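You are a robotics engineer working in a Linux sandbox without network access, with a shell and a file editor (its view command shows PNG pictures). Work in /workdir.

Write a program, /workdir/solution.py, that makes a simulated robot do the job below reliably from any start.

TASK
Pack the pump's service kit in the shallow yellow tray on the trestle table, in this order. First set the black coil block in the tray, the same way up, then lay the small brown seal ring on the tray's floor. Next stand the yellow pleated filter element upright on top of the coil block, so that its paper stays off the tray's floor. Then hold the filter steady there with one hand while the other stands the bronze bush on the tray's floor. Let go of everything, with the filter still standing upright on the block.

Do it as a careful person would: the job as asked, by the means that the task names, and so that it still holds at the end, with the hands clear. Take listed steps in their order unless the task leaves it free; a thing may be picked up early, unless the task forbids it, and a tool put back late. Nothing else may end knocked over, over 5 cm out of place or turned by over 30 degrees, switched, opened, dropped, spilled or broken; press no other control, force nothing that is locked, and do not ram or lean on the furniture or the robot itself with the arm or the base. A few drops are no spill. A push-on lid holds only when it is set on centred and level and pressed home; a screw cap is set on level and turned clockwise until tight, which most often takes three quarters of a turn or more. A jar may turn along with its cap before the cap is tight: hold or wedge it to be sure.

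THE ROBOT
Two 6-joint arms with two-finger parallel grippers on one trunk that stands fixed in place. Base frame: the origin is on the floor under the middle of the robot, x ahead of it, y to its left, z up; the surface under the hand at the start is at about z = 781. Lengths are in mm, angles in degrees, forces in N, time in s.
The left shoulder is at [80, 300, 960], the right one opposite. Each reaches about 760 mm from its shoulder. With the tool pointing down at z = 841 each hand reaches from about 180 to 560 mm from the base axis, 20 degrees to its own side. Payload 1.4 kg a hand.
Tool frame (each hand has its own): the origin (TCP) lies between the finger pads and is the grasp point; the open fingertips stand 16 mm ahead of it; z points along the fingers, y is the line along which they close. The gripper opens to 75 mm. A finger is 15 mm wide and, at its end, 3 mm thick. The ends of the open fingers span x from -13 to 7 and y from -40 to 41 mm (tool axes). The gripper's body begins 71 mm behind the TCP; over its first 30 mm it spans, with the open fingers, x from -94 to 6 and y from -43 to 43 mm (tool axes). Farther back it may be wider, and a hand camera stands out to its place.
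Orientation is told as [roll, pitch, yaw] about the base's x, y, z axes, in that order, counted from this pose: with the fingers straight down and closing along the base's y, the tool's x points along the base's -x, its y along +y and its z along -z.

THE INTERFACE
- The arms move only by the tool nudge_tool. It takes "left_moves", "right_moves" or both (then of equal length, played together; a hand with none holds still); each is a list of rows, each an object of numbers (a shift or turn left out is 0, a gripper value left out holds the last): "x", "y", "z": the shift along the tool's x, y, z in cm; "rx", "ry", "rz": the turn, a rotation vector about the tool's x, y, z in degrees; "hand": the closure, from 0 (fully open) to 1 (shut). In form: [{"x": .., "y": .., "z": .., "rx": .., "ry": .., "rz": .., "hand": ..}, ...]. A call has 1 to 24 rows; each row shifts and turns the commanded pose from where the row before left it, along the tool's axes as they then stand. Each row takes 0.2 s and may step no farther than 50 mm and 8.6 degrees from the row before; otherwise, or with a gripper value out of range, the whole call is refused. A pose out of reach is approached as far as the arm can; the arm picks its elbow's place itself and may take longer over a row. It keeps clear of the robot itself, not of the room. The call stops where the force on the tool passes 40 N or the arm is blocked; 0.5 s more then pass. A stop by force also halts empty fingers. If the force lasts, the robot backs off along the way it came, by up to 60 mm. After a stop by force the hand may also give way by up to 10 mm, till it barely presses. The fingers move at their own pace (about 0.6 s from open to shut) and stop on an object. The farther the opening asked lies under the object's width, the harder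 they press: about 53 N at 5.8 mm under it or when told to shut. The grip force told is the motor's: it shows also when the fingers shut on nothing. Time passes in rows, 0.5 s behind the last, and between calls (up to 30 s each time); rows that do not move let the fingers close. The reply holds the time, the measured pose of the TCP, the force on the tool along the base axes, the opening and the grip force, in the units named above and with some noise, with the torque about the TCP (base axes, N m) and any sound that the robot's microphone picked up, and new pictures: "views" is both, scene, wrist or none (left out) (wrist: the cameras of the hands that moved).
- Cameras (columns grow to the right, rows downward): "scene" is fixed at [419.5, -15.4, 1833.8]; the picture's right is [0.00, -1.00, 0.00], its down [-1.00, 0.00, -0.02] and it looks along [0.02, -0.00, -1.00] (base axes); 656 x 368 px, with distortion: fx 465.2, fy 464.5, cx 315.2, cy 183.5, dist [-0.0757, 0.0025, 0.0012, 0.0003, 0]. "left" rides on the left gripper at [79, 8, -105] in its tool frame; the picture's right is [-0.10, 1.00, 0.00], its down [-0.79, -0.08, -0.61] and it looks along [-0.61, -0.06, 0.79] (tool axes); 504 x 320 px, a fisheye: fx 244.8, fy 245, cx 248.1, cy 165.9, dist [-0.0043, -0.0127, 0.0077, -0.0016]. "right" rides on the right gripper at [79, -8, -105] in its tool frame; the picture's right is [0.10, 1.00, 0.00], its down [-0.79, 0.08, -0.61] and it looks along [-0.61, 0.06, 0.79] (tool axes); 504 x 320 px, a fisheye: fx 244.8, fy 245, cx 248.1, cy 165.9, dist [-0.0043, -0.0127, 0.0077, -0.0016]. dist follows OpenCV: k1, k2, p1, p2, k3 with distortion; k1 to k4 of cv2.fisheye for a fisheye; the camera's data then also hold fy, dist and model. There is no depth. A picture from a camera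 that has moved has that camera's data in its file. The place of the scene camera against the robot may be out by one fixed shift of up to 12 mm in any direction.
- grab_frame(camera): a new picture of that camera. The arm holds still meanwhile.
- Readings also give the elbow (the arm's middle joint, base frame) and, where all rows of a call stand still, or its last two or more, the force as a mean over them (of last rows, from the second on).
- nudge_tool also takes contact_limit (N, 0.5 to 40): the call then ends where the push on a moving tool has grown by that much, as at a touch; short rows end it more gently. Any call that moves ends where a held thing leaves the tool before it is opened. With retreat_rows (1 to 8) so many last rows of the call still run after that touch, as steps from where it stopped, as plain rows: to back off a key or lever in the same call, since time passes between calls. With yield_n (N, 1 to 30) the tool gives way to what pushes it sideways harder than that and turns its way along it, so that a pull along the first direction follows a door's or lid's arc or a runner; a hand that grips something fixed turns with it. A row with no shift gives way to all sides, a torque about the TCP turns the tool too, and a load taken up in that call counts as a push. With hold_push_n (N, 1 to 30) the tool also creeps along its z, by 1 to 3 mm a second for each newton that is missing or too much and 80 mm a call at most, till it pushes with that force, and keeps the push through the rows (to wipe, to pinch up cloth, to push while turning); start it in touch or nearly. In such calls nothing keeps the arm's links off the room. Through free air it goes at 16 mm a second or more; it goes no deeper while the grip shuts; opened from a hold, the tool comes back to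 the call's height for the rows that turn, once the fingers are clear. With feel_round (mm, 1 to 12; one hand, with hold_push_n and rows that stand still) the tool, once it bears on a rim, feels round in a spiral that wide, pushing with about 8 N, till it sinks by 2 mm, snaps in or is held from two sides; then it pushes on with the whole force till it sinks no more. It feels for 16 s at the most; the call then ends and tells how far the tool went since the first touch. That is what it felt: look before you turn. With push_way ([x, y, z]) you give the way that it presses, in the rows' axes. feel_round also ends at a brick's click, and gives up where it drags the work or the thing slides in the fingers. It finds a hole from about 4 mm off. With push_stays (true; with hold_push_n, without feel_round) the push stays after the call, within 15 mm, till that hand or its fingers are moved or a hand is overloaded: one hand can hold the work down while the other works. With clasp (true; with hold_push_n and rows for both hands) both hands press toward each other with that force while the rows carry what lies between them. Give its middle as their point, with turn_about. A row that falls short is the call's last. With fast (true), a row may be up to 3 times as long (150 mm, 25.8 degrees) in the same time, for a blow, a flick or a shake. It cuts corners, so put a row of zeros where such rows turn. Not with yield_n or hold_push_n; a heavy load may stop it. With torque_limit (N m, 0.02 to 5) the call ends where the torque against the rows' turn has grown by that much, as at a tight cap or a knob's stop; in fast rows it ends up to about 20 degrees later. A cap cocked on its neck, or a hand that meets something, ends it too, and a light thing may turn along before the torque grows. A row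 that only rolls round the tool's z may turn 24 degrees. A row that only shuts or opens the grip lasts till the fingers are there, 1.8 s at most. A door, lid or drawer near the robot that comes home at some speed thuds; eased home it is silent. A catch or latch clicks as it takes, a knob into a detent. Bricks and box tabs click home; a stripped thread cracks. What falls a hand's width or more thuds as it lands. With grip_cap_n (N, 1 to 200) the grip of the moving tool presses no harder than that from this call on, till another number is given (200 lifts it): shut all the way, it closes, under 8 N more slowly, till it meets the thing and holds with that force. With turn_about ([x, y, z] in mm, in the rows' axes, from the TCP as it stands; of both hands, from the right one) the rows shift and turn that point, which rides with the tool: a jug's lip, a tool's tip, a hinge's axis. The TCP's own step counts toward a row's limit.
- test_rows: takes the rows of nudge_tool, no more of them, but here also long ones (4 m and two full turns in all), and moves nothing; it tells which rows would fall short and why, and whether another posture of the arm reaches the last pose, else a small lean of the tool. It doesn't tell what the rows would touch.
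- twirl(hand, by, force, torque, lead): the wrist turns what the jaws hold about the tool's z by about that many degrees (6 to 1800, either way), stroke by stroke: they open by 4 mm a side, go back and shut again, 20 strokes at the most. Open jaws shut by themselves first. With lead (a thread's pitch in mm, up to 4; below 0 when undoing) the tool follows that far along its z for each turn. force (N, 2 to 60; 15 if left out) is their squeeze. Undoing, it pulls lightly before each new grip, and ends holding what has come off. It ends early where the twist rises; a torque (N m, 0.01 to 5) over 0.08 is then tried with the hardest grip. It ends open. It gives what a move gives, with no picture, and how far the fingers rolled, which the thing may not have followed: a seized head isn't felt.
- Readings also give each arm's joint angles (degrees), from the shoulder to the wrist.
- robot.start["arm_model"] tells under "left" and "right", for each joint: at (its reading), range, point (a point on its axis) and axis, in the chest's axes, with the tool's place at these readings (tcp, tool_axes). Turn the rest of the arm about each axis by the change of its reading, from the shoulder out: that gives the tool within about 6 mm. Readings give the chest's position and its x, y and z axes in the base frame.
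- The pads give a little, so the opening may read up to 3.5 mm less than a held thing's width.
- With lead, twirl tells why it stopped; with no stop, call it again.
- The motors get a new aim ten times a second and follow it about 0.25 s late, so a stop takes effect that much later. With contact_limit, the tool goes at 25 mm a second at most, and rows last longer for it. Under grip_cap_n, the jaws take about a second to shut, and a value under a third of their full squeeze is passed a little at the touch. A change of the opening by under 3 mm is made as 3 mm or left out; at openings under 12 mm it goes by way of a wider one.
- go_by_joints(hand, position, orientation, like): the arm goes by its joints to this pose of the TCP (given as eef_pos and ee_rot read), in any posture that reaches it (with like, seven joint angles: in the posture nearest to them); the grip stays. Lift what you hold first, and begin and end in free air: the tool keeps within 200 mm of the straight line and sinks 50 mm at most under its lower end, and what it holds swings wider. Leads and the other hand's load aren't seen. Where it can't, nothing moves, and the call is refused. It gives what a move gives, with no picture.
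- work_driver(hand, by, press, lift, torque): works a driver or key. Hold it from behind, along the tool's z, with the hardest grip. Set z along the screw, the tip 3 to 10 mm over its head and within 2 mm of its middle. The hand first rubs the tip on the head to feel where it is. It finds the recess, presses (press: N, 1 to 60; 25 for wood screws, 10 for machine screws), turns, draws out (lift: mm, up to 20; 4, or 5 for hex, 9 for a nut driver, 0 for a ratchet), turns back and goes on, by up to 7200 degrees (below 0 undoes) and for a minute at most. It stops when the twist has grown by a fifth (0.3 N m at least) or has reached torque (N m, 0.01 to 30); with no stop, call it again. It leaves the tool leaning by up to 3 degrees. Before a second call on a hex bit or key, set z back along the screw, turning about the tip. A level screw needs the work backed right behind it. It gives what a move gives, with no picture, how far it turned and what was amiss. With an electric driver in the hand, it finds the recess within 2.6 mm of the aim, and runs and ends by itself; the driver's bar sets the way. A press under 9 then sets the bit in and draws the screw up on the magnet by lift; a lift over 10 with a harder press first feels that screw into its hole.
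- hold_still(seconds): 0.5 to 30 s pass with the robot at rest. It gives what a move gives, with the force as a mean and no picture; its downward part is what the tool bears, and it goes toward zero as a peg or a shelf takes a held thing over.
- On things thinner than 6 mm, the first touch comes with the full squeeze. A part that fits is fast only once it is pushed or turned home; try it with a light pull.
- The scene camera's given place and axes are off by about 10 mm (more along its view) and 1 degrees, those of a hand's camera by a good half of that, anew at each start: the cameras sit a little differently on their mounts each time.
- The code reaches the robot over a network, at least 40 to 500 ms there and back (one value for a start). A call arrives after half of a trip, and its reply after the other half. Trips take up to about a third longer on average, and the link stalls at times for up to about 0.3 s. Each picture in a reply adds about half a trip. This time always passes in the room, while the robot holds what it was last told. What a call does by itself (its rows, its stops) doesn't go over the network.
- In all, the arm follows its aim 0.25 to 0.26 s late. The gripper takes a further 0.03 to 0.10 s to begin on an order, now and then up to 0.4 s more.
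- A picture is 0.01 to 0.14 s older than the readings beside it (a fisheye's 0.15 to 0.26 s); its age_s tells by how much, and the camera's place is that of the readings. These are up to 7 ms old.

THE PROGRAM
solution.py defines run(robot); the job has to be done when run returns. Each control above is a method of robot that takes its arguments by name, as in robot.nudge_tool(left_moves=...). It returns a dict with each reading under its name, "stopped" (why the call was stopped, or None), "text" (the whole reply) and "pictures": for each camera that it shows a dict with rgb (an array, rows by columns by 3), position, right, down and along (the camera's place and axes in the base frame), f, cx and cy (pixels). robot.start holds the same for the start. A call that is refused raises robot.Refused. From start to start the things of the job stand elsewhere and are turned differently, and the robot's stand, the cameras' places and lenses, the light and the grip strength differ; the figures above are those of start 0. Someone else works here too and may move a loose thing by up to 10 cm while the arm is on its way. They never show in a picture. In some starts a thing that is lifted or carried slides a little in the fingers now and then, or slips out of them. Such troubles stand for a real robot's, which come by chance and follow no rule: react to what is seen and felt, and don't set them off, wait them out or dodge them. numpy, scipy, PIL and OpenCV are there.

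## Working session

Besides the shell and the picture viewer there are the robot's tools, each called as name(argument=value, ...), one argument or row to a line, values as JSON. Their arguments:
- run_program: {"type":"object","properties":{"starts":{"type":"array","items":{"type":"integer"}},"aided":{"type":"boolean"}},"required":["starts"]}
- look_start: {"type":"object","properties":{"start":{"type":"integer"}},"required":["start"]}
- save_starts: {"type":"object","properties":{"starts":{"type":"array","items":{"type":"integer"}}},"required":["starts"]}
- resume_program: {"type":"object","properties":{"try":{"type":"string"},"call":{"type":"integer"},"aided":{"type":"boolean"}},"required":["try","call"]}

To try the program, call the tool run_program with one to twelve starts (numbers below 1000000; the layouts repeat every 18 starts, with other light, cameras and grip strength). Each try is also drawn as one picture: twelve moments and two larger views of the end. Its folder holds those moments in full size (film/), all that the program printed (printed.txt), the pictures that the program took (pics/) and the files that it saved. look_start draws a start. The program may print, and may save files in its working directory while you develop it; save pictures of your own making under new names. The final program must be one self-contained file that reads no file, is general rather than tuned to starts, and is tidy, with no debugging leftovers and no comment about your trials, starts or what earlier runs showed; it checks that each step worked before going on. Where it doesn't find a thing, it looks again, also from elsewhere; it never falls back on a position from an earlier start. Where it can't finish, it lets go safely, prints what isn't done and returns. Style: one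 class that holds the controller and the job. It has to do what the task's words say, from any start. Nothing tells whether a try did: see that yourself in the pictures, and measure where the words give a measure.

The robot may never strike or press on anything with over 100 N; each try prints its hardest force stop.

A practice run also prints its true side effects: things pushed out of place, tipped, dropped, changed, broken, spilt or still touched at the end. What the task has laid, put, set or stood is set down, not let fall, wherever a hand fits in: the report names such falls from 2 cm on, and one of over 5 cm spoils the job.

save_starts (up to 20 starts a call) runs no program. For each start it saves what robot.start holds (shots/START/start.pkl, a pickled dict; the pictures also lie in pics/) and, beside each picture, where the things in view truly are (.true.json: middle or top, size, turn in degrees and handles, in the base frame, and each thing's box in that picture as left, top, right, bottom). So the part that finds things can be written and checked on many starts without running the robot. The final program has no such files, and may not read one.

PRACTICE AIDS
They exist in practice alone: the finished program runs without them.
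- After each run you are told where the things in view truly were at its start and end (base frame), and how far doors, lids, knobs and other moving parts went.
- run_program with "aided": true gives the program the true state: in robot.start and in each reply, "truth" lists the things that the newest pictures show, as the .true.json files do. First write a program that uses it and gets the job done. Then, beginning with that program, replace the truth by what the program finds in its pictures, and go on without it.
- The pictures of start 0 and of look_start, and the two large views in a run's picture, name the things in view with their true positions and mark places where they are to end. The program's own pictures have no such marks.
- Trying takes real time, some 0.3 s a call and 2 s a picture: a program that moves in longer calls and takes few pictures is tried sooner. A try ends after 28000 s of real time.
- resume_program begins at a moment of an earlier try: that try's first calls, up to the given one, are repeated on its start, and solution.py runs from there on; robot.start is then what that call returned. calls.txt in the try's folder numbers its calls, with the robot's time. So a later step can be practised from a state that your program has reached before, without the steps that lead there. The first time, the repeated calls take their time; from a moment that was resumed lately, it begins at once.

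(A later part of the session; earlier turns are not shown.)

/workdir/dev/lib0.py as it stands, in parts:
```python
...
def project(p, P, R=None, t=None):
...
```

```bash
cd /workdir; ls runs/002_start0 runs/002_start0/pics | head -30; head -90 runs/002_start0/printed.txt | cut -c1-220; grep -v right runs/002_start0/printed.txt | grep -A12 '^zero left' | tail -12
```

```text
runs/002_start0:
calls.txt
film
film.png
log.pkl
pics
printed.txt
solution.py

runs/002_start0/pics:
000_left.json
000_left.png
000_right.json
000_right.png
000_scene.json
000_scene.png
003_left.json
003_left.png
003_right.json
003_right.png
003_scene.json
003_scene.png
004_left.json
004_left.png
004_right.json
004_right.png
005_left.json
005_left.png
005_right.json
005_right.png
zero left t 1.2 err [ 0.  -0.2  0. ] [0. 0. 0.] F [0.7, -0.2, 0.6] [0.3, 26.6, 0.0, 92.6, 61.5, 90.4, -0.3] None
zero right t 1.2 err [0.  0.1 0. ] [0. 0. 0.] F [-1.0, 0.1, 0.0] [0.1, 26.8, 0.0, 93.3, 59.9, 90.3, -0.3] None
time: 1.2
left_eef_pos: [394.6, 299.4, 889.5]
left_ee_rot: [0.4, 0.7, -0.6]
left_force: [0.7, -0.2, 0.6]
left_mean force: [-0.09, -0.1, 0.02]
left_ft_torque: [0.01, 0.0, 0.0]
left_opening: 75.0
left_finger_force: 0.0
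left_joint angles: [0.3, 26.6, 0.0, 92.6, 61.5, 90.4, -0.3]
left_elbow: [198.1, 298.8, 1195.8]
right_eef_pos: [397.1, -300.1, 884.3]
right_ee_rot: [-0.3, 0.0, 0.4]
right_force: [-1.0, 0.1, 0.0]
right_mean force: [0.39, 0.24, 0.03]
right_ft_torque: [0.02, -0.04, 0.01]
right_opening: 75.0
right_finger_force: 0.0
right_joint angles: [0.1, 26.8, 0.0, 93.3, 59.9, 90.3, -0.3]
right_elbow: [199.1, -300.0, 1196.0]
left joints allow a turn about the tool's z of: [120.0, -120.0]
right joints allow a turn about the tool's z of: [120.0, -120.0]
chest position: [-0.1, -0.0, 960.0]
chest axes: [[1.0, 0.0, 0.0], [0.0, 1.0, 0.0], [0.0, 0.0, 1.0]]
zero left t 2.4 err [ 0.  -0.2  0. ] [0. 0. 0.] F [0.1, -0.4, 0.5] [0.3, 26.6, 0.0, 92.6, 61.5, 90.4, -0.3] None
zero right t 2.4 err [0.  0.1 0. ] [0. 0. 0.] F [-0.5, 0.1, -0.4] [0.1, 26.8, 0.0, 93.3, 59.9, 90.3, -0.3] None
up left t 4.0 err [-0.7  0.  -5.3] [ 0.1  1.1 -0.2] F [0.2, -0.9, -2.5] [0.1, 24.7, 0.0, 80.4, 76.0, 90.1, -0.2] None
up right t 4.0 err [-1.6 -0.1 -6.2] [-0.   1.2  0.2] F [0.4, 0.0, -2.6] [0.0, 24.7, 0.0, 80.7, 75.8, 90.0, -0.2] None
grip left t 6.2 err [-0.7  0.1 -4.9] [ 0.1  1.  -0.2] F [1.3, 0.2, -1.1] [0.1, 24.6, 0.0, 80.4, 76.0, 90.1, -0.1] None
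grip right t 6.2 err [-1.5 -0.1 -5.7] [-0.   1.1  0.2] F [1.4, -0.1, -1.1] [0.0, 24.6, 0.0, 80.7, 75.8, 90.0, -0.2] None
grip left t 8.3 err [-0.7  0.1 -4.7] [ 0.1  0.9 -0.2] F [2.9, 0.0, 0.0] [0.1, 24.6, 0.0, 80.4, 75.9, 90.1, -0.2] None
grip right t 8.3 err [-1.5  0.3 -5.8] [-0.   1.   0.2] F [1.1, 0.3, -1.4] [0.1, 24.6, 0.0, 80.7, 75.8, 90.0, -0.2] None
grip left t 10.8 err [-0.7  0.1 -4.6] [ 0.1  0.9 -0.1] F [2.6, -0.1, -1.4] [0.1, 24.6, 0.0, 80.4, 75.9, 90.1, 0.0] None
grip right t 10.8 err [-1.4  0.4 -5.7] [-0.   1.   0.3] F [2.6, 0.0, -0.4] [0.1, 24.5, 0.0, 80.7, 75.8, 90.0, -0.2] None
grip left t 13.1 err [-0.6  0.  -4.5] [ 0.1  0.9 -0. ] F [2.4, -0.5, -1.4] [0.1, 24.6, 0.0, 80.4, 75.9, 90.1, 0.0] None
grip right t 13.1 err [-1.3  0.4 -5.6] [0.  0.9 0. ] F [2.3, -0.1, -0.7] [0.1, 24.5, 0.0, 80.6, 75.8, 90.0, 0.0] None
a left t 15.4 err [-1.   0.4  1. ] [-0.3 -0.1 -0.1] F [-1.0, 1.4, -1.4] [23.8, 32.6, 0.0, 66.8, 80.4, 89.8, -0.3] None
a right t 15.4 err [-0.5 -1.9  1.1] [ 0.3 -0.2 -0.3] F [-4.3, -0.9, -1.0] [15.1, 33.1, 0.0, 66.1, 80.5, 89.8, 0.4] None
b left t 18.4 err [ 0.8  1.  -4. ] [0.1 0.5 0.5] F [4.2, -2.0, 0.5] [29.1, 28.5, 0.0, 74.3, 77.8, 89.9, -54.4] None
b right t 18.4 err [ 0.1 -1.2 -3.4] [-0.1  0.4 -0.3] F [2.7, 1.0, 0.7] [20.8, 28.8, 0.0, 73.7, 77.9, 89.9, -54.0] None
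c left t 22.5 err [ 0.3 -1.8 -4.3] [ 0.2  0.7 -0.6] F [4.3, -3.3, 0.1] [20.1, 31.7, 0.0, 69.7, 79.4, 89.9, 35.5] None
c right t 22.5 err [ 0.   1.2 -3.2] [-0.2  0.8  0.4] F [3.3, 0.6, -0.1] [11.7, 32.0, 0.0, 68.9, 79.8, 90.0, 36.3] None
d left t 24.9 err [-4.8 -0.5  2.3] [0.3 0.1 0.1] F [-6.3, 1.9, -1.7] [18.4, 40.2, 0.0, 54.0, 66.0, 90.4, 0.4] None
d right t 24.9 err [-2.3 -1.9  1.5] [-0.4 -0.1 -0.5] F [-4.5, -1.3, -1.5] [12.3, 36.5, 0.0, 60.3, 63.2, 90.6, 0.7] None
e left t 26.8 err [-1.  -2.3  9. ] [-0.3 -0.8 -0.1] F [-1.9, -0.3, 1.0] [15.3, 44.7, 0.0, 51.7, 42.8, 90.1, 0.2] None
e right t 26.8 err [-3.4  1.   1.6] [-0.1  0.3  0. ] F [-7.0, -0.9, -1.3] [10.3, 41.3, 0.0, 58.7, 40.2, 90.2, 0.3] None
f left t 29.4 err [ 3.3 -0.1 -0.4] [-0.1 -0.4 -0. ] F [3.5, -0.2, 0.0] [15.4, 5.8, 0.0, 110.1, 33.7, 90.2, 0.4] None
f right t 29.4 err [ 2.8 -1.4  0. ] [-0.  -0.2 -0.2] F [0.9, -0.9, 0.0] [15.3, 5.7, 0.0, 110.1, 34.0, 90.2, 0.3] None
g left t 31.4 err [1.5 0.3 0.2] [ 0.1  0.2 -0.1] F [5.1, -0.8, -0.2] [16.8, -12.1, 0.0, 145.1, -7.8, 91.4, 1.0] None
g right t 31.4 err [ 1.5 -0.8  0. ] [-0.   0.4  0.1] F [2.4, -0.1, 0.5] [16.7, -11.9, 0.0, 144.9, -7.6, 91.4, 1.0] None
h left t 33.9 err [-3.  -1.5  1.3] [-0.2 -0.   0.4] F [-8.2, 0.2, -3.8] [0.1, 24.4, 0.0, 79.2, 76.5, 89.8, 0.5] None
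h right t 33.9 err [ 0.2 -6.9  1. ] [ 0.7 -2.1 -0.8] F [-6.7, -5.2, -3.8] [35.7, 45.2, 0.0, 45.6, 87.1, 90.6, 0.5] None
i left t 36.1 err [ 0.5 -0.5 -0.7] [0.2 0.2 0.1] F [2.7, 0.1, 0.5] [-22.1, 7.3, 0.0, 101.5, 71.3, 90.2, -2.0] None
i right t 36.1 err [-0.7 -4.3 -4.5] [ 0.2 -0.8 -0.8] F [4.5, 3.4, 1.2] [35.3, 42.5, 0.0, 52.9, 58.8, 90.3, 0.0] None
j left t 39.9 err [-5.9 18.3  2.4] [-0.3 -0.4  3.3] F [-10.3, 6.8, -4.5] [34.5, 43.4, 0.0, 48.6, 87.5, 90.0, 1.9] None
j right t 39.9 err [-4.1 -2.1 -9.4] [ 1.1 -1.6 -0.7] F [-3.1, 1.8, -2.3] [-23.9, 5.7, 0.0, 105.1, 68.1, 88.4, -3.2] None
left hand would fall short: row 1 (row 1: joint 4 at its end (1 is at the shoulder); short by 397.0 mm and 0.0 degrees; no clear posture reaches the last pose from here) dict_keys(['stopped', 'text', 'left hand would fal
joints left t 41.0 err [ 0.2 -1.2 -5.3] [0.2 0.4 0.2] F [8.4, -5.9, 2.5] [31.1, 40.3, 0.0, 55.8, 84.3, 89.9, -4.7] None
joints right t 41.0 err [-3.9 -2.1 -9.4] [ 1.  -1.6 -0.7] F [-3.4, 2.5, -1.2] [-23.9, 5.7, 0.0, 105.1, 68.1, 88.4, -3.2] None
time: 41.0
left_eef_pos: [400.2, 98.8, 954.7]
left_ee_rot: [-0.1, 0.4, -35.8]
left_force: [8.4, -5.9, 2.5]
left_ft_torque: [0.05, 0.0, 0.09]
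left_opening: 75.0
left_finger_force: 0.2
left_joint angles: [31.1, 40.3, 0.0, 55.8, 84.3, 89.9, -4.7]
left_elbow: [222.9, 201.1, 1161.0]
right_eef_pos: [296.1, -402.1, 950.6]
right_ee_rot: [1.5, -1.2, -20.7]
right_force: [-3.4, 2.5, -1.2]
right_ft_torque: [0.0, -0.02, -0.04]
right_opening: 74.8
right_finger_force: 0.0
right_joint angles: [-23.9, 5.7, 0.0, 105.1, 68.1, 88.4, -3.2]
right_elbow: [102.1, -319.1, 1223.0]
chest position: [-0.1, -0.0, 960.0]
chest axes: [[1.0, 0.0, 0.0], [0.0, 1.0, 0.0], [0.0, 0.0, 1.0]]
zero left t 42.2 err [ 0.1 -1.1 -5.4] [0.2 0.5 0.2] F [5.4, -3.6, 1.9] [31.1, 40.4, 0.0, 55.8, 84.4, 90.0, -4.7] None
zero right t 42.2 err [-3.9 -2.2 -9.3] [ 1.  -1.6 -0.7] F [-3.2, 1.9, -1.2] [-23.9, 5.7, 0.0, 105.1, 68.1, 88.4, -3.2] None
small left t 43.6 err [-1.2 -2.1 -4.5] [0.2 0.4 0.1] F [5.9, -4.2, 1.0] [31.1, 39.9, 0.0, 56.4, 84.1, 90.0, -4.8] None
small right t 43.6 err [-3.8 -2.2 -9.3] [ 1.  -1.6 -0.7] F [-2.9, 0.7, -2.5] [-23.9, 5.7, 0.0, 105.1, 68.1, 88.4, -3.2] None
small left t 45.0 err [-0.7 -2.  -4.7] [0.2 0.5 0.1] F [6.2, -4.2, 1.1] [30.8, 39.7, 0.0, 56.8, 84.0, 90.0, -5.1] None
small right t 45.0 err [-3.8 -2.2 -9.3] [ 1.  -1.6 -0.7] F [-2.2, 0.8, -1.1] [-23.9, 5.7, 0.0, 105.1, 68.1, 88.4, -3.2] None
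small left t 46.4 err [-0.8 -2.1 -4.8] [0.2 0.5 0.1] F [4.1, -5.1, 2.7] [30.6, 39.4, 0.0, 57.3, 83.9, 90.0, -5.3] None
small right t 46.4 err [-3.7 -2.3 -9.2] [ 1.  -1.6 -0.7] F [-1.8, 1.4, -1.6] [-23.9, 5.7, 0.0, 105.1, 68.1, 88.4, -3.2] None
small left t 47.8 err [-0.4 -2.4 -4.2] [0.2 0.5 0.1] F [5.2, -4.4, 1.6] [30.4, 39.2, 0.0, 57.5, 83.8, 90.0, -5.5] None
small right t 47.8 err [-3.7 -2.3 -9.2] [ 1.  -1.6 -0.7] F [-2.3, 2.4, -1.7] [-23.9, 5.7, 0.0, 105.0, 68.1, 88.4, -3.2] None
small left t 49.2 err [-1.4 -2.1 -4.1] [0.2 0.5 0.1] F [5.4, -3.6, 0.9] [30.2, 38.6, 0.0, 58.5, 83.4, 90.0, -5.7] None
small left t 43.6 err [-1.2 -2.1 -4.5] [0.2 0.4 0.1] F [5.9, -4.2, 1.0] [31.1, 39.9, 0.0, 56.4, 84.1, 90.0, -4.8] None
small left t 45.0 err [-0.7 -2.  -4.7] [0.2 0.5 0.1] F [6.2, -4.2, 1.1] [30.8, 39.7, 0.0, 56.8, 84.0, 90.0, -5.1] None
small left t 46.4 err [-0.8 -2.1 -4.8] [0.2 0.5 0.1] F [4.1, -5.1, 2.7] [30.6, 39.4, 0.0, 57.3, 83.9, 90.0, -5.3] None
small left t 47.8 err [-0.4 -2.4 -4.2] [0.2 0.5 0.1] F [5.2, -4.4, 1.6] [30.4, 39.2, 0.0, 57.5, 83.8, 90.0, -5.5] None
small left t 49.2 err [-1.4 -2.1 -4.1] [0.2 0.5 0.1] F [5.4, -3.6, 0.9] [30.2, 38.6, 0.0, 58.5, 83.4, 90.0, -5.7] None
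small left t 50.6 err [-0.8 -1.7 -4.5] [0.2 0.5 0.1] F [4.8, -4.2, 1.9] [29.9, 38.4, 0.0, 58.9, 83.2, 90.0, -6.0] None
smallx left t 52.0 err [-1.9 -0.7 -4.5] [0.2 0.5 0.1] F [1.4, -1.4, 0.2] [29.7, 38.4, 0.0, 58.8, 83.3, 90.0, -6.2] None
smallx left t 53.5 err [-2.8 -0.8 -3.3] [0.2 0.2 0.1] F [-3.1, 1.1, -2.9] [29.7, 38.5, 0.0, 58.4, 83.4, 90.0, -6.2] None
smallx left t 54.9 err [-2.1 -1.   1.4] [-0.1 -0.2  0.2] F [-5.2, 1.7, -1.8] [29.5, 38.8, 0.0, 56.7, 84.2, 90.0, -6.3] None
smallx left t 56.3 err [-2.5 -1.2  2.2] [-0.2 -0.2  0.2] F [-6.4, 1.6, -0.9] [29.4, 39.3, 0.0, 55.7, 84.8, 90.0, -6.3] None
smallx left t 57.7 err [-2.3 -0.6  1.9] [-0.1 -0.2  0.3] F [-9.5, 5.2, -3.7] [29.2, 39.9, 0.0, 54.8, 85.0, 90.0, -6.5] None
smallx left t 59.1 err [-2.  -0.9  2.5] [-0.1 -0.3  0.3] F [-5.9, 2.8, -1.8] [29.1, 40.5, 0.0, 53.7, 85.5, 90.0, -6.6] None
```

View /workdir/runs/002_start7/film.png

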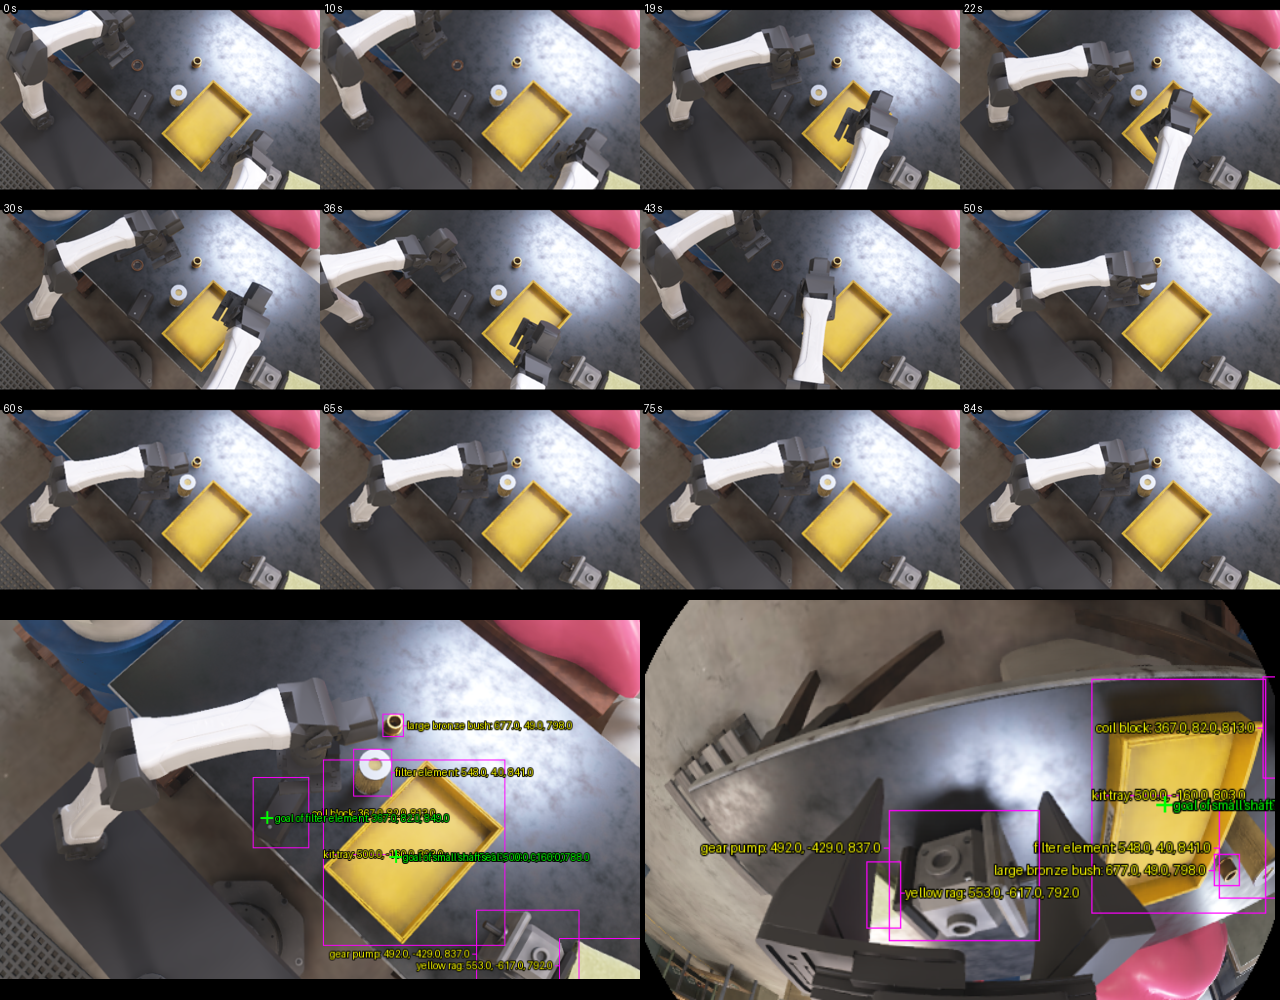

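```bash
cd /workdir/dev; cat > mont.py <<'E'
from PIL import Image, ImageDraw
import numpy as np
def mont(ims,cols,path,scale=1,labels=None):
    ims=[Image.fromarray(np.ascontiguousarray(i)) if isinstance(i,np.ndarray) else i for i in ims]
    if scale!=1: ims=[i.resize((int(i.width*scale),int(i.height*scale)),Image.BICUBIC) for i in ims]
    w=max(i.width for i in ims);h=max(i.height for i in ims)
    W=Image.new('RGB',(w*cols,h*((len(ims)+cols-1)//cols)))
    for k,i in enumerate(ims):
        W.paste(i,((k%cols)*w,(k//cols)*h))
        if labels: ImageDraw.Draw(W).text(((k%cols)*w+3,(k//cols)*h+3),str(labels[k]),fill=(0,255,0))
    W.save(path)
E
python3 -c "
from lib0 import *; from mont import mont
L=pickle.load(open('../runs/002_start0/log.pkl','rb'))
ims=[];lab=[]
for tag,c,r in L:
    if 'left' in r['pictures'] and tag not in('up','c'): ims.append(r['pictures']['left']['rgb']); lab.append((tag,r['left_opening']))
mont(ims[:12],3,'a.png',labels=lab)
print(L[3][2].keys()); print(L[8][2]['truth'])
"

```

```text
dict_keys(['stopped', 'text', 'time', 'left_eef_pos', 'left_ee_rot', 'left_force', 'left_mean force', 'left_ft_torque', 'left_opening', 'left_finger_force', 'left_joint angles', 'left_elbow', 'right_eef_pos', 'right_ee_rot', 'right_force', 'right_mean force', 'right_ft_torque', 'right_opening', 'right_finger_force', 'right_joint angles', 'right_elbow', "left joints allow a turn about the tool's z of", "right joints allow a turn about the tool's z of", 'chest position', 'chest axes', 'truth', 'pictures'])
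[{'name': 'coil block', 'centre': [465.0, -8.0, 813.0], 'size': [130.0, 60.0, 65.0], 'yaw': 72.0, 'tilt': 0, 'foot_top_z': [781.0, 846.0]}, {'name': 'kit tray', 'centre': [608.0, -253.0, 803.0], 'size': [300.0, 200.0, 45.0], 'yaw': 2.0, 'tilt': 0, 'foot_top_z': [781.0, 826.0]}, {'name': 'small shaft seal', 'centre': [479.0, 237.0, 786.0], 'size': [52.0, 52.0, 10.0], 'yaw': -46.0, 'tilt': 0, 'foot_top_z': [781.0, 791.0]}, {'name': 'filter element', 'centre': [634.0, -5.0, 841.0], 'size': [62.0, 62.0, 120.0], 'yaw': -74.0, 'tilt': 0, 'foot_top_z': [781.0, 901.0]}, {'name': 'large bronze bush', 'centre': [617.0, 118.0, 798.0], 'size': [44.0, 44.0, 34.0], 'yaw': -155.0, 'tilt': 0, 'foot_top_z': [781.0, 815.0]}, {'name': 'gear pump', 'centre': [492.0, -479.0, 837.0], 'size': [166.0, 110.0, 112.0], 'yaw': -80.0, 'tilt': 0, 'foot_top_z': [781.0, 893.0]}]
```

View /workdir/dev/a.png

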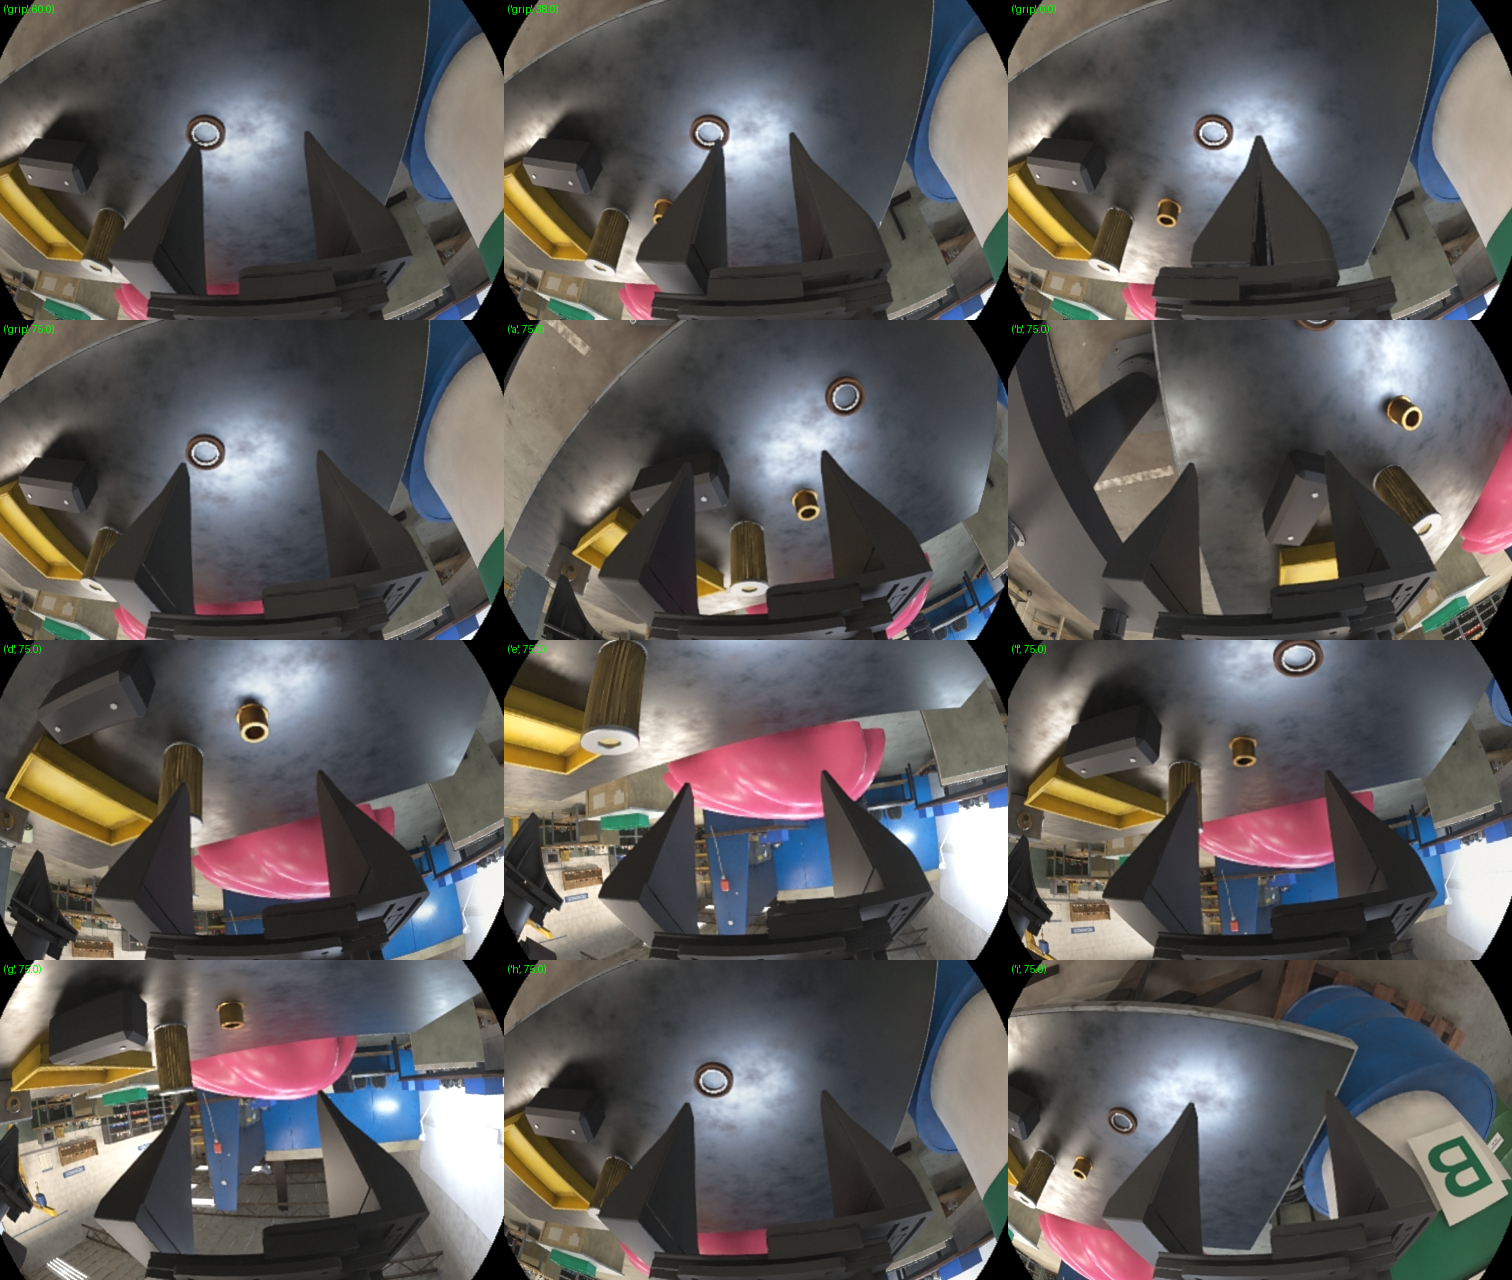

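```bash
cd /workdir/dev; ls ../runs/002_start0/pics | grep true | head -3; cat > ov0.py <<'E'
from lib0 import *; from mont import mont
import sys
def lines(th):
    c=np.array(th['centre']); s=np.array(th['size']); n=th['name']
    a=np.linspace(0,2*np.pi,49)
    def circ(r,z): return np.stack([r*np.cos(a),r*np.sin(a),0*a+z],1)
    def rect(x,y,z):
        P=np.array([[x,y,z],[-x,y,z],[-x,-y,z],[x,-y,z],[x,y,z]]);return np.vstack([np.linspace(P[i],P[i+1],12) for i in range(4)])
    if 'seal' in n or 'filter' in n: V=[circ(s[0]/2,-s[2]/2),circ(s[0]/2,s[2]/2)]
    elif 'bush' in n: V=[circ(22,-17),circ(18,17)]
    else: V=[rect(s[0]/2,s[1]/2,-s[2]/2),rect(s[0]/2,s[1]/2,s[2]/2)]
    return [v@Rot.from_euler('z',th['yaw'],degrees=True).as_matrix().T+c for v in V]
if __name__=='__main__':
  ims=[];lab=[]
  for run in sys.argv[1:]:
    L=pickle.load(open(f'../runs/{run}/log.pkl','rb'))
    for tag,c,r in L:
      for cam in ['left','right']:
        if cam in r['pictures'] and tag in('a','d','f'):
            p=r['pictures'][cam]; im=p['rgb'].copy()
            for th in r['truth']:
                if 'size' in th and 'pump' not in th['name']:
                    for l in lines(th): cv2.polylines(im,[np.int32(project(p,l)*16)],False,(0,255,0),1,cv2.LINE_AA,4)
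            ims.append(im);lab.append((run,cam,tag))
  mont(ims,3,'a.png',labels=lab)
E
python3 ov0.py 002_start0 002_start7
```

```text
(no output)
```

View /workdir/dev/a.png

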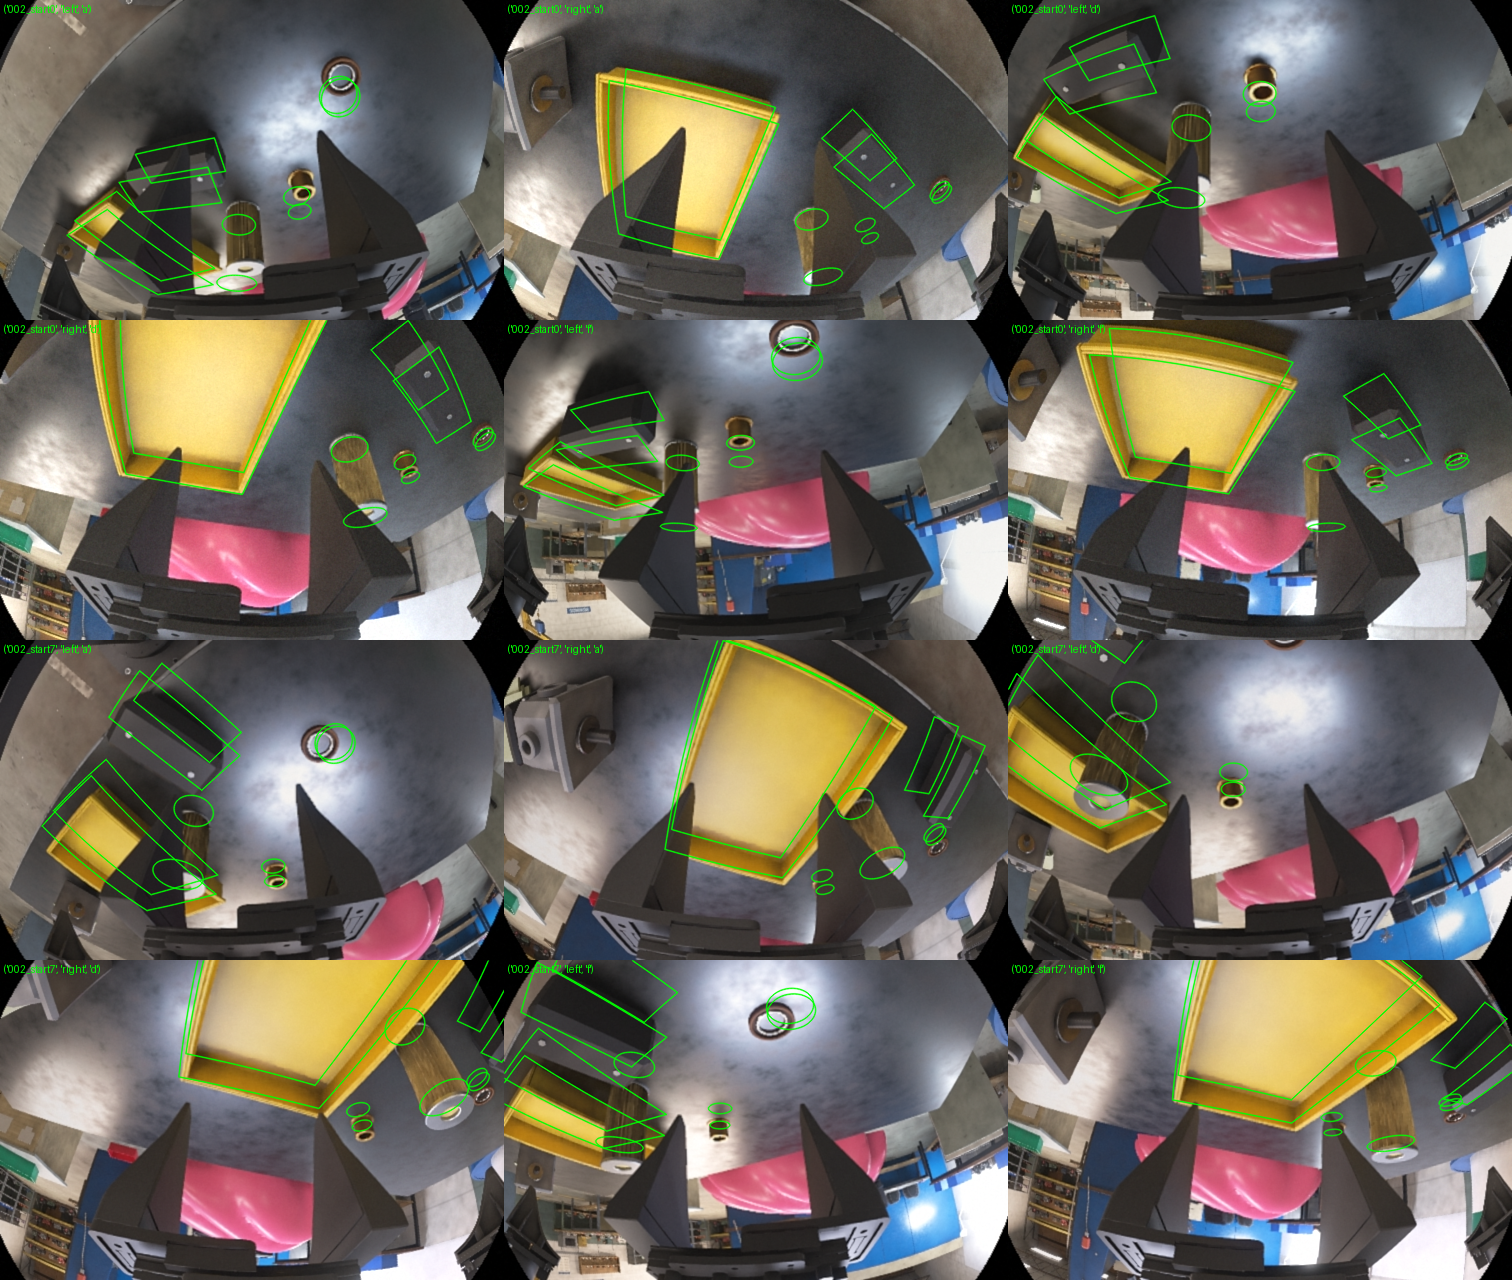

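```bash
cd /workdir/dev; python3 -c "
from lib0 import *; from mont import mont
from PIL import Image
L={t:r for t,c,r in pickle.load(open('../runs/002_start0/log.pkl','rb'))}
M={t:r for t,c,r in pickle.load(open('../runs/002_start7/log.pkl','rb'))}
def crop(r,c,x,y,h,g=1.0):
    a=r['pictures'][c]['rgb']; a=np.uint8(255*(a/255.)**g)
    return Image.fromarray(a).crop((x-h,y-h,x+h,y+h)).resize((500,500),Image.BICUBIC)
mont([crop(L['a'],'left',340,76,30),crop(L['d'],'left',253,82,30),crop(L['e'],'left',110,65,65),crop(L['d'],'left',95,55,65,.6),crop(M['a'],'left',170,95,70,.6),crop(M['f'],'left',268,60,35),crop(L['f'],'right',120,60,60),crop(M['d'],'right',330,120,60),crop(M['d'],'right',440,130,50)],3,'a.png')
"

```

```text
(no output)
```

View /workdir/dev/a.png

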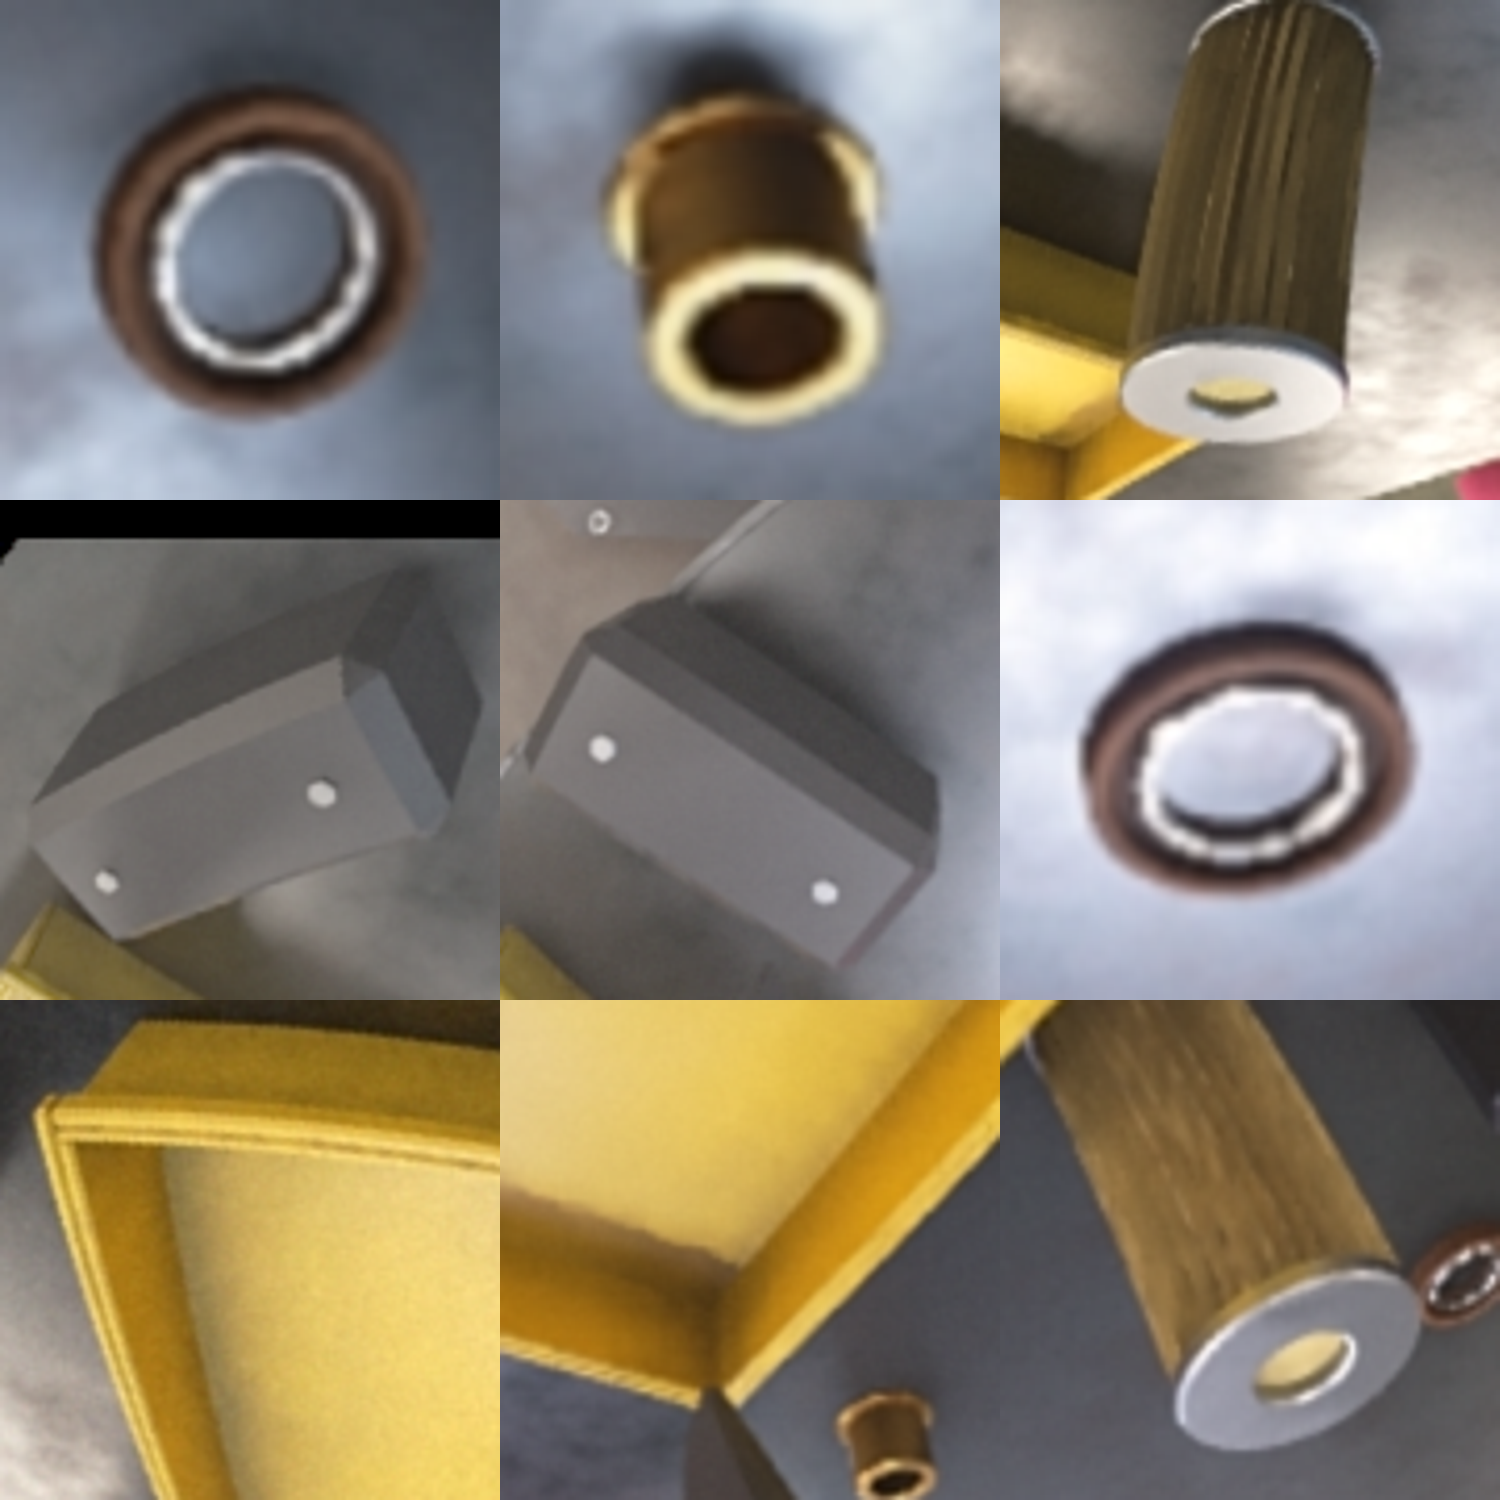

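```bash
cd /workdir/dev; python3 -c "
from lib0 import *; from mont import mont
from PIL import Image, ImageDraw
L=pickle.load(open('../runs/002_start0/log.pkl','rb'))
M={t:r for t,c,r in L}
def crop(r,c,g=.6):
    a=r['pictures'][c]['rgb']; a=np.uint8(255*(a/255.)**g)
    im=Image.fromarray(a).crop((60,110,450,320)).resize((1560,840),Image.BICUBIC)
    d=ImageDraw.Draw(im)
    for x in range(60,450,20): d.line([((x-60+.5)*4,0),((x-60+.5)*4,8)],fill=(255,0,0)); d.text(((x-60)*4,10),str(x),fill=(255,0,0))
    for y in range(120,320,20): d.line([(0,(y-110+.5)*4),(8,(y-110+.5)*4)],fill=(255,0,0)); d.text((10,(y-110)*4),str(y),fill=(255,0,0))
    return im
mont([crop(M['g'],'left'),crop(L[5][2],'left')],1,'a.png')
"

```

```text
(no output)
```

View /workdir/dev/a.png

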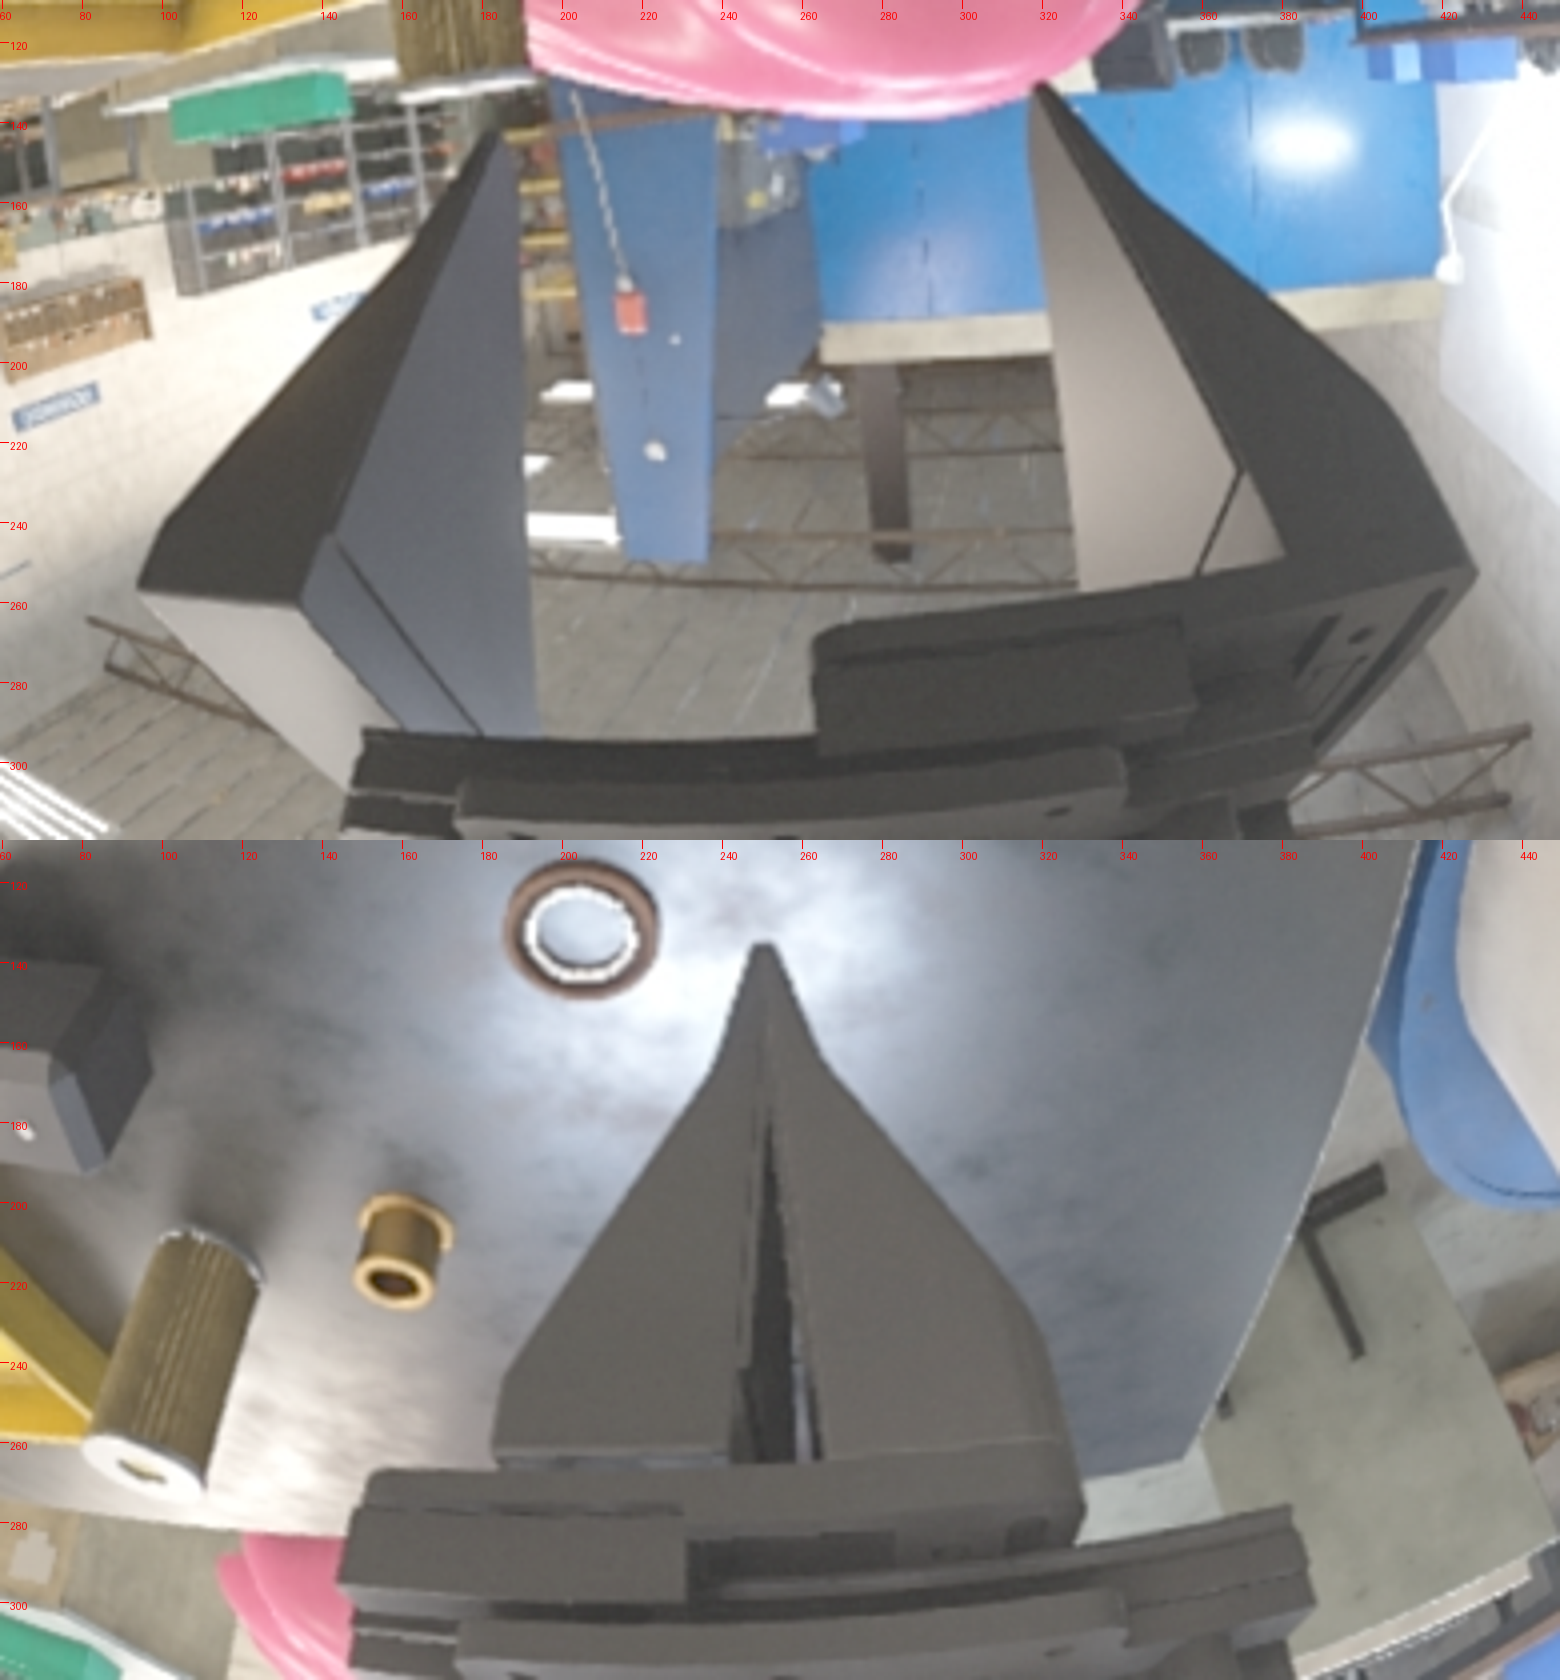

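```bash
cd /workdir/dev; python3 -c "
from lib0 import *
np.set_printoptions(precision=1,suppress=True,linewidth=200)
s=pickle.load(open('../shots/0/start.pkl','rb')); p=s['pictures']['left']
R=np.array([[-0.098, 0.995, 0.0],[-0.787, -0.078, -0.612],[-0.609, -0.06, 0.791]]).T; R=Rot.from_matrix(R).as_matrix(); t=np.array([79.2,7.9,-104.8])
def tri(n,a,b,sg):
    f=lambda P: np.r_[project(p,P,R,t)-a,project(p,P+[0,sg*37.5,0],R,t)-b]
    r=least_squares(f,np.zeros(3)); print(n,r.x,r.fun)
tri('tip-',(247.75,135.5),(182.5,143),-1)
tri('knee-',(238.5,167),(160.75,173.75),-1)
tri('sh-',(185.25,244),(101,239.75),-1)
tri('base-',(182.5,263.25),(94,256.5),-1)
tri('basein-',(241.75,263.25),(134.25,261),-1)
tri('tip+',(253,135.25),(321,130.25),1)
tri('knee+',(265.75,164.5),(345.75,159),1)
tri('sh+',(318.25,230),(407,210.75),1)
tri('base+',(330.75,275.75),(429,252.5),1)
tri('rack+',(152,267),(263,267),1)
def onplane(n,b,y):
    r=least_squares(lambda P: project(p,np.array([P[0],y,P[1]]),R,t)-b,np.zeros(2)); print(n,r.x)
onplane('far-',(188.75,150.25),-37.5);onplane('far-',(190,220),-38.5);onplane('far-',(195,294),-39.5)
onplane('far+',(316.5,144.5),37.5);onplane('far+',(322,200),38);onplane('far+',(329.5,257),39)
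"

```

```text
tip- [10.7  1.  10.9] [ 0.1  0.6 -0.1 -0.6]
knee- [ 12.6  -2.9 -18.9] [ 0.   0.3 -0.  -0.4]
sh- [ 11.1 -20.8 -57.7] [-0.  -0.5 -0.   0.6]
base- [ 11.9 -20.1 -66.3] [ 0.  -0.1 -0.   0.1]
basein- [ 12.4  -0.7 -66.7] [-0.  -0.1 -0.   0.2]
tip+ [12.   3.9  9.3] [-0.  -0.1  0.   0.1]
knee+ [ 12.1   9.2 -17.9] [ 0.   0.4 -0.  -0.4]
sh+ [ 10.2  25.7 -53.4] [-0.3 -2.8  0.6  3.1]
base+ [ 10.8  26.2 -72.9] [-0.1 -0.7  0.2  0.8]
rack+ [ 10.4 -31.7 -67.4] [ 0. -0.  0.  0.]
far- [-1.1 20.3]
far- [-30.8 -11.3]
far- [-63.3 -46.3]
far+ [7.4 2.5]
far+ [-14.9 -17.1]
far+ [-31.7 -42.5]
```

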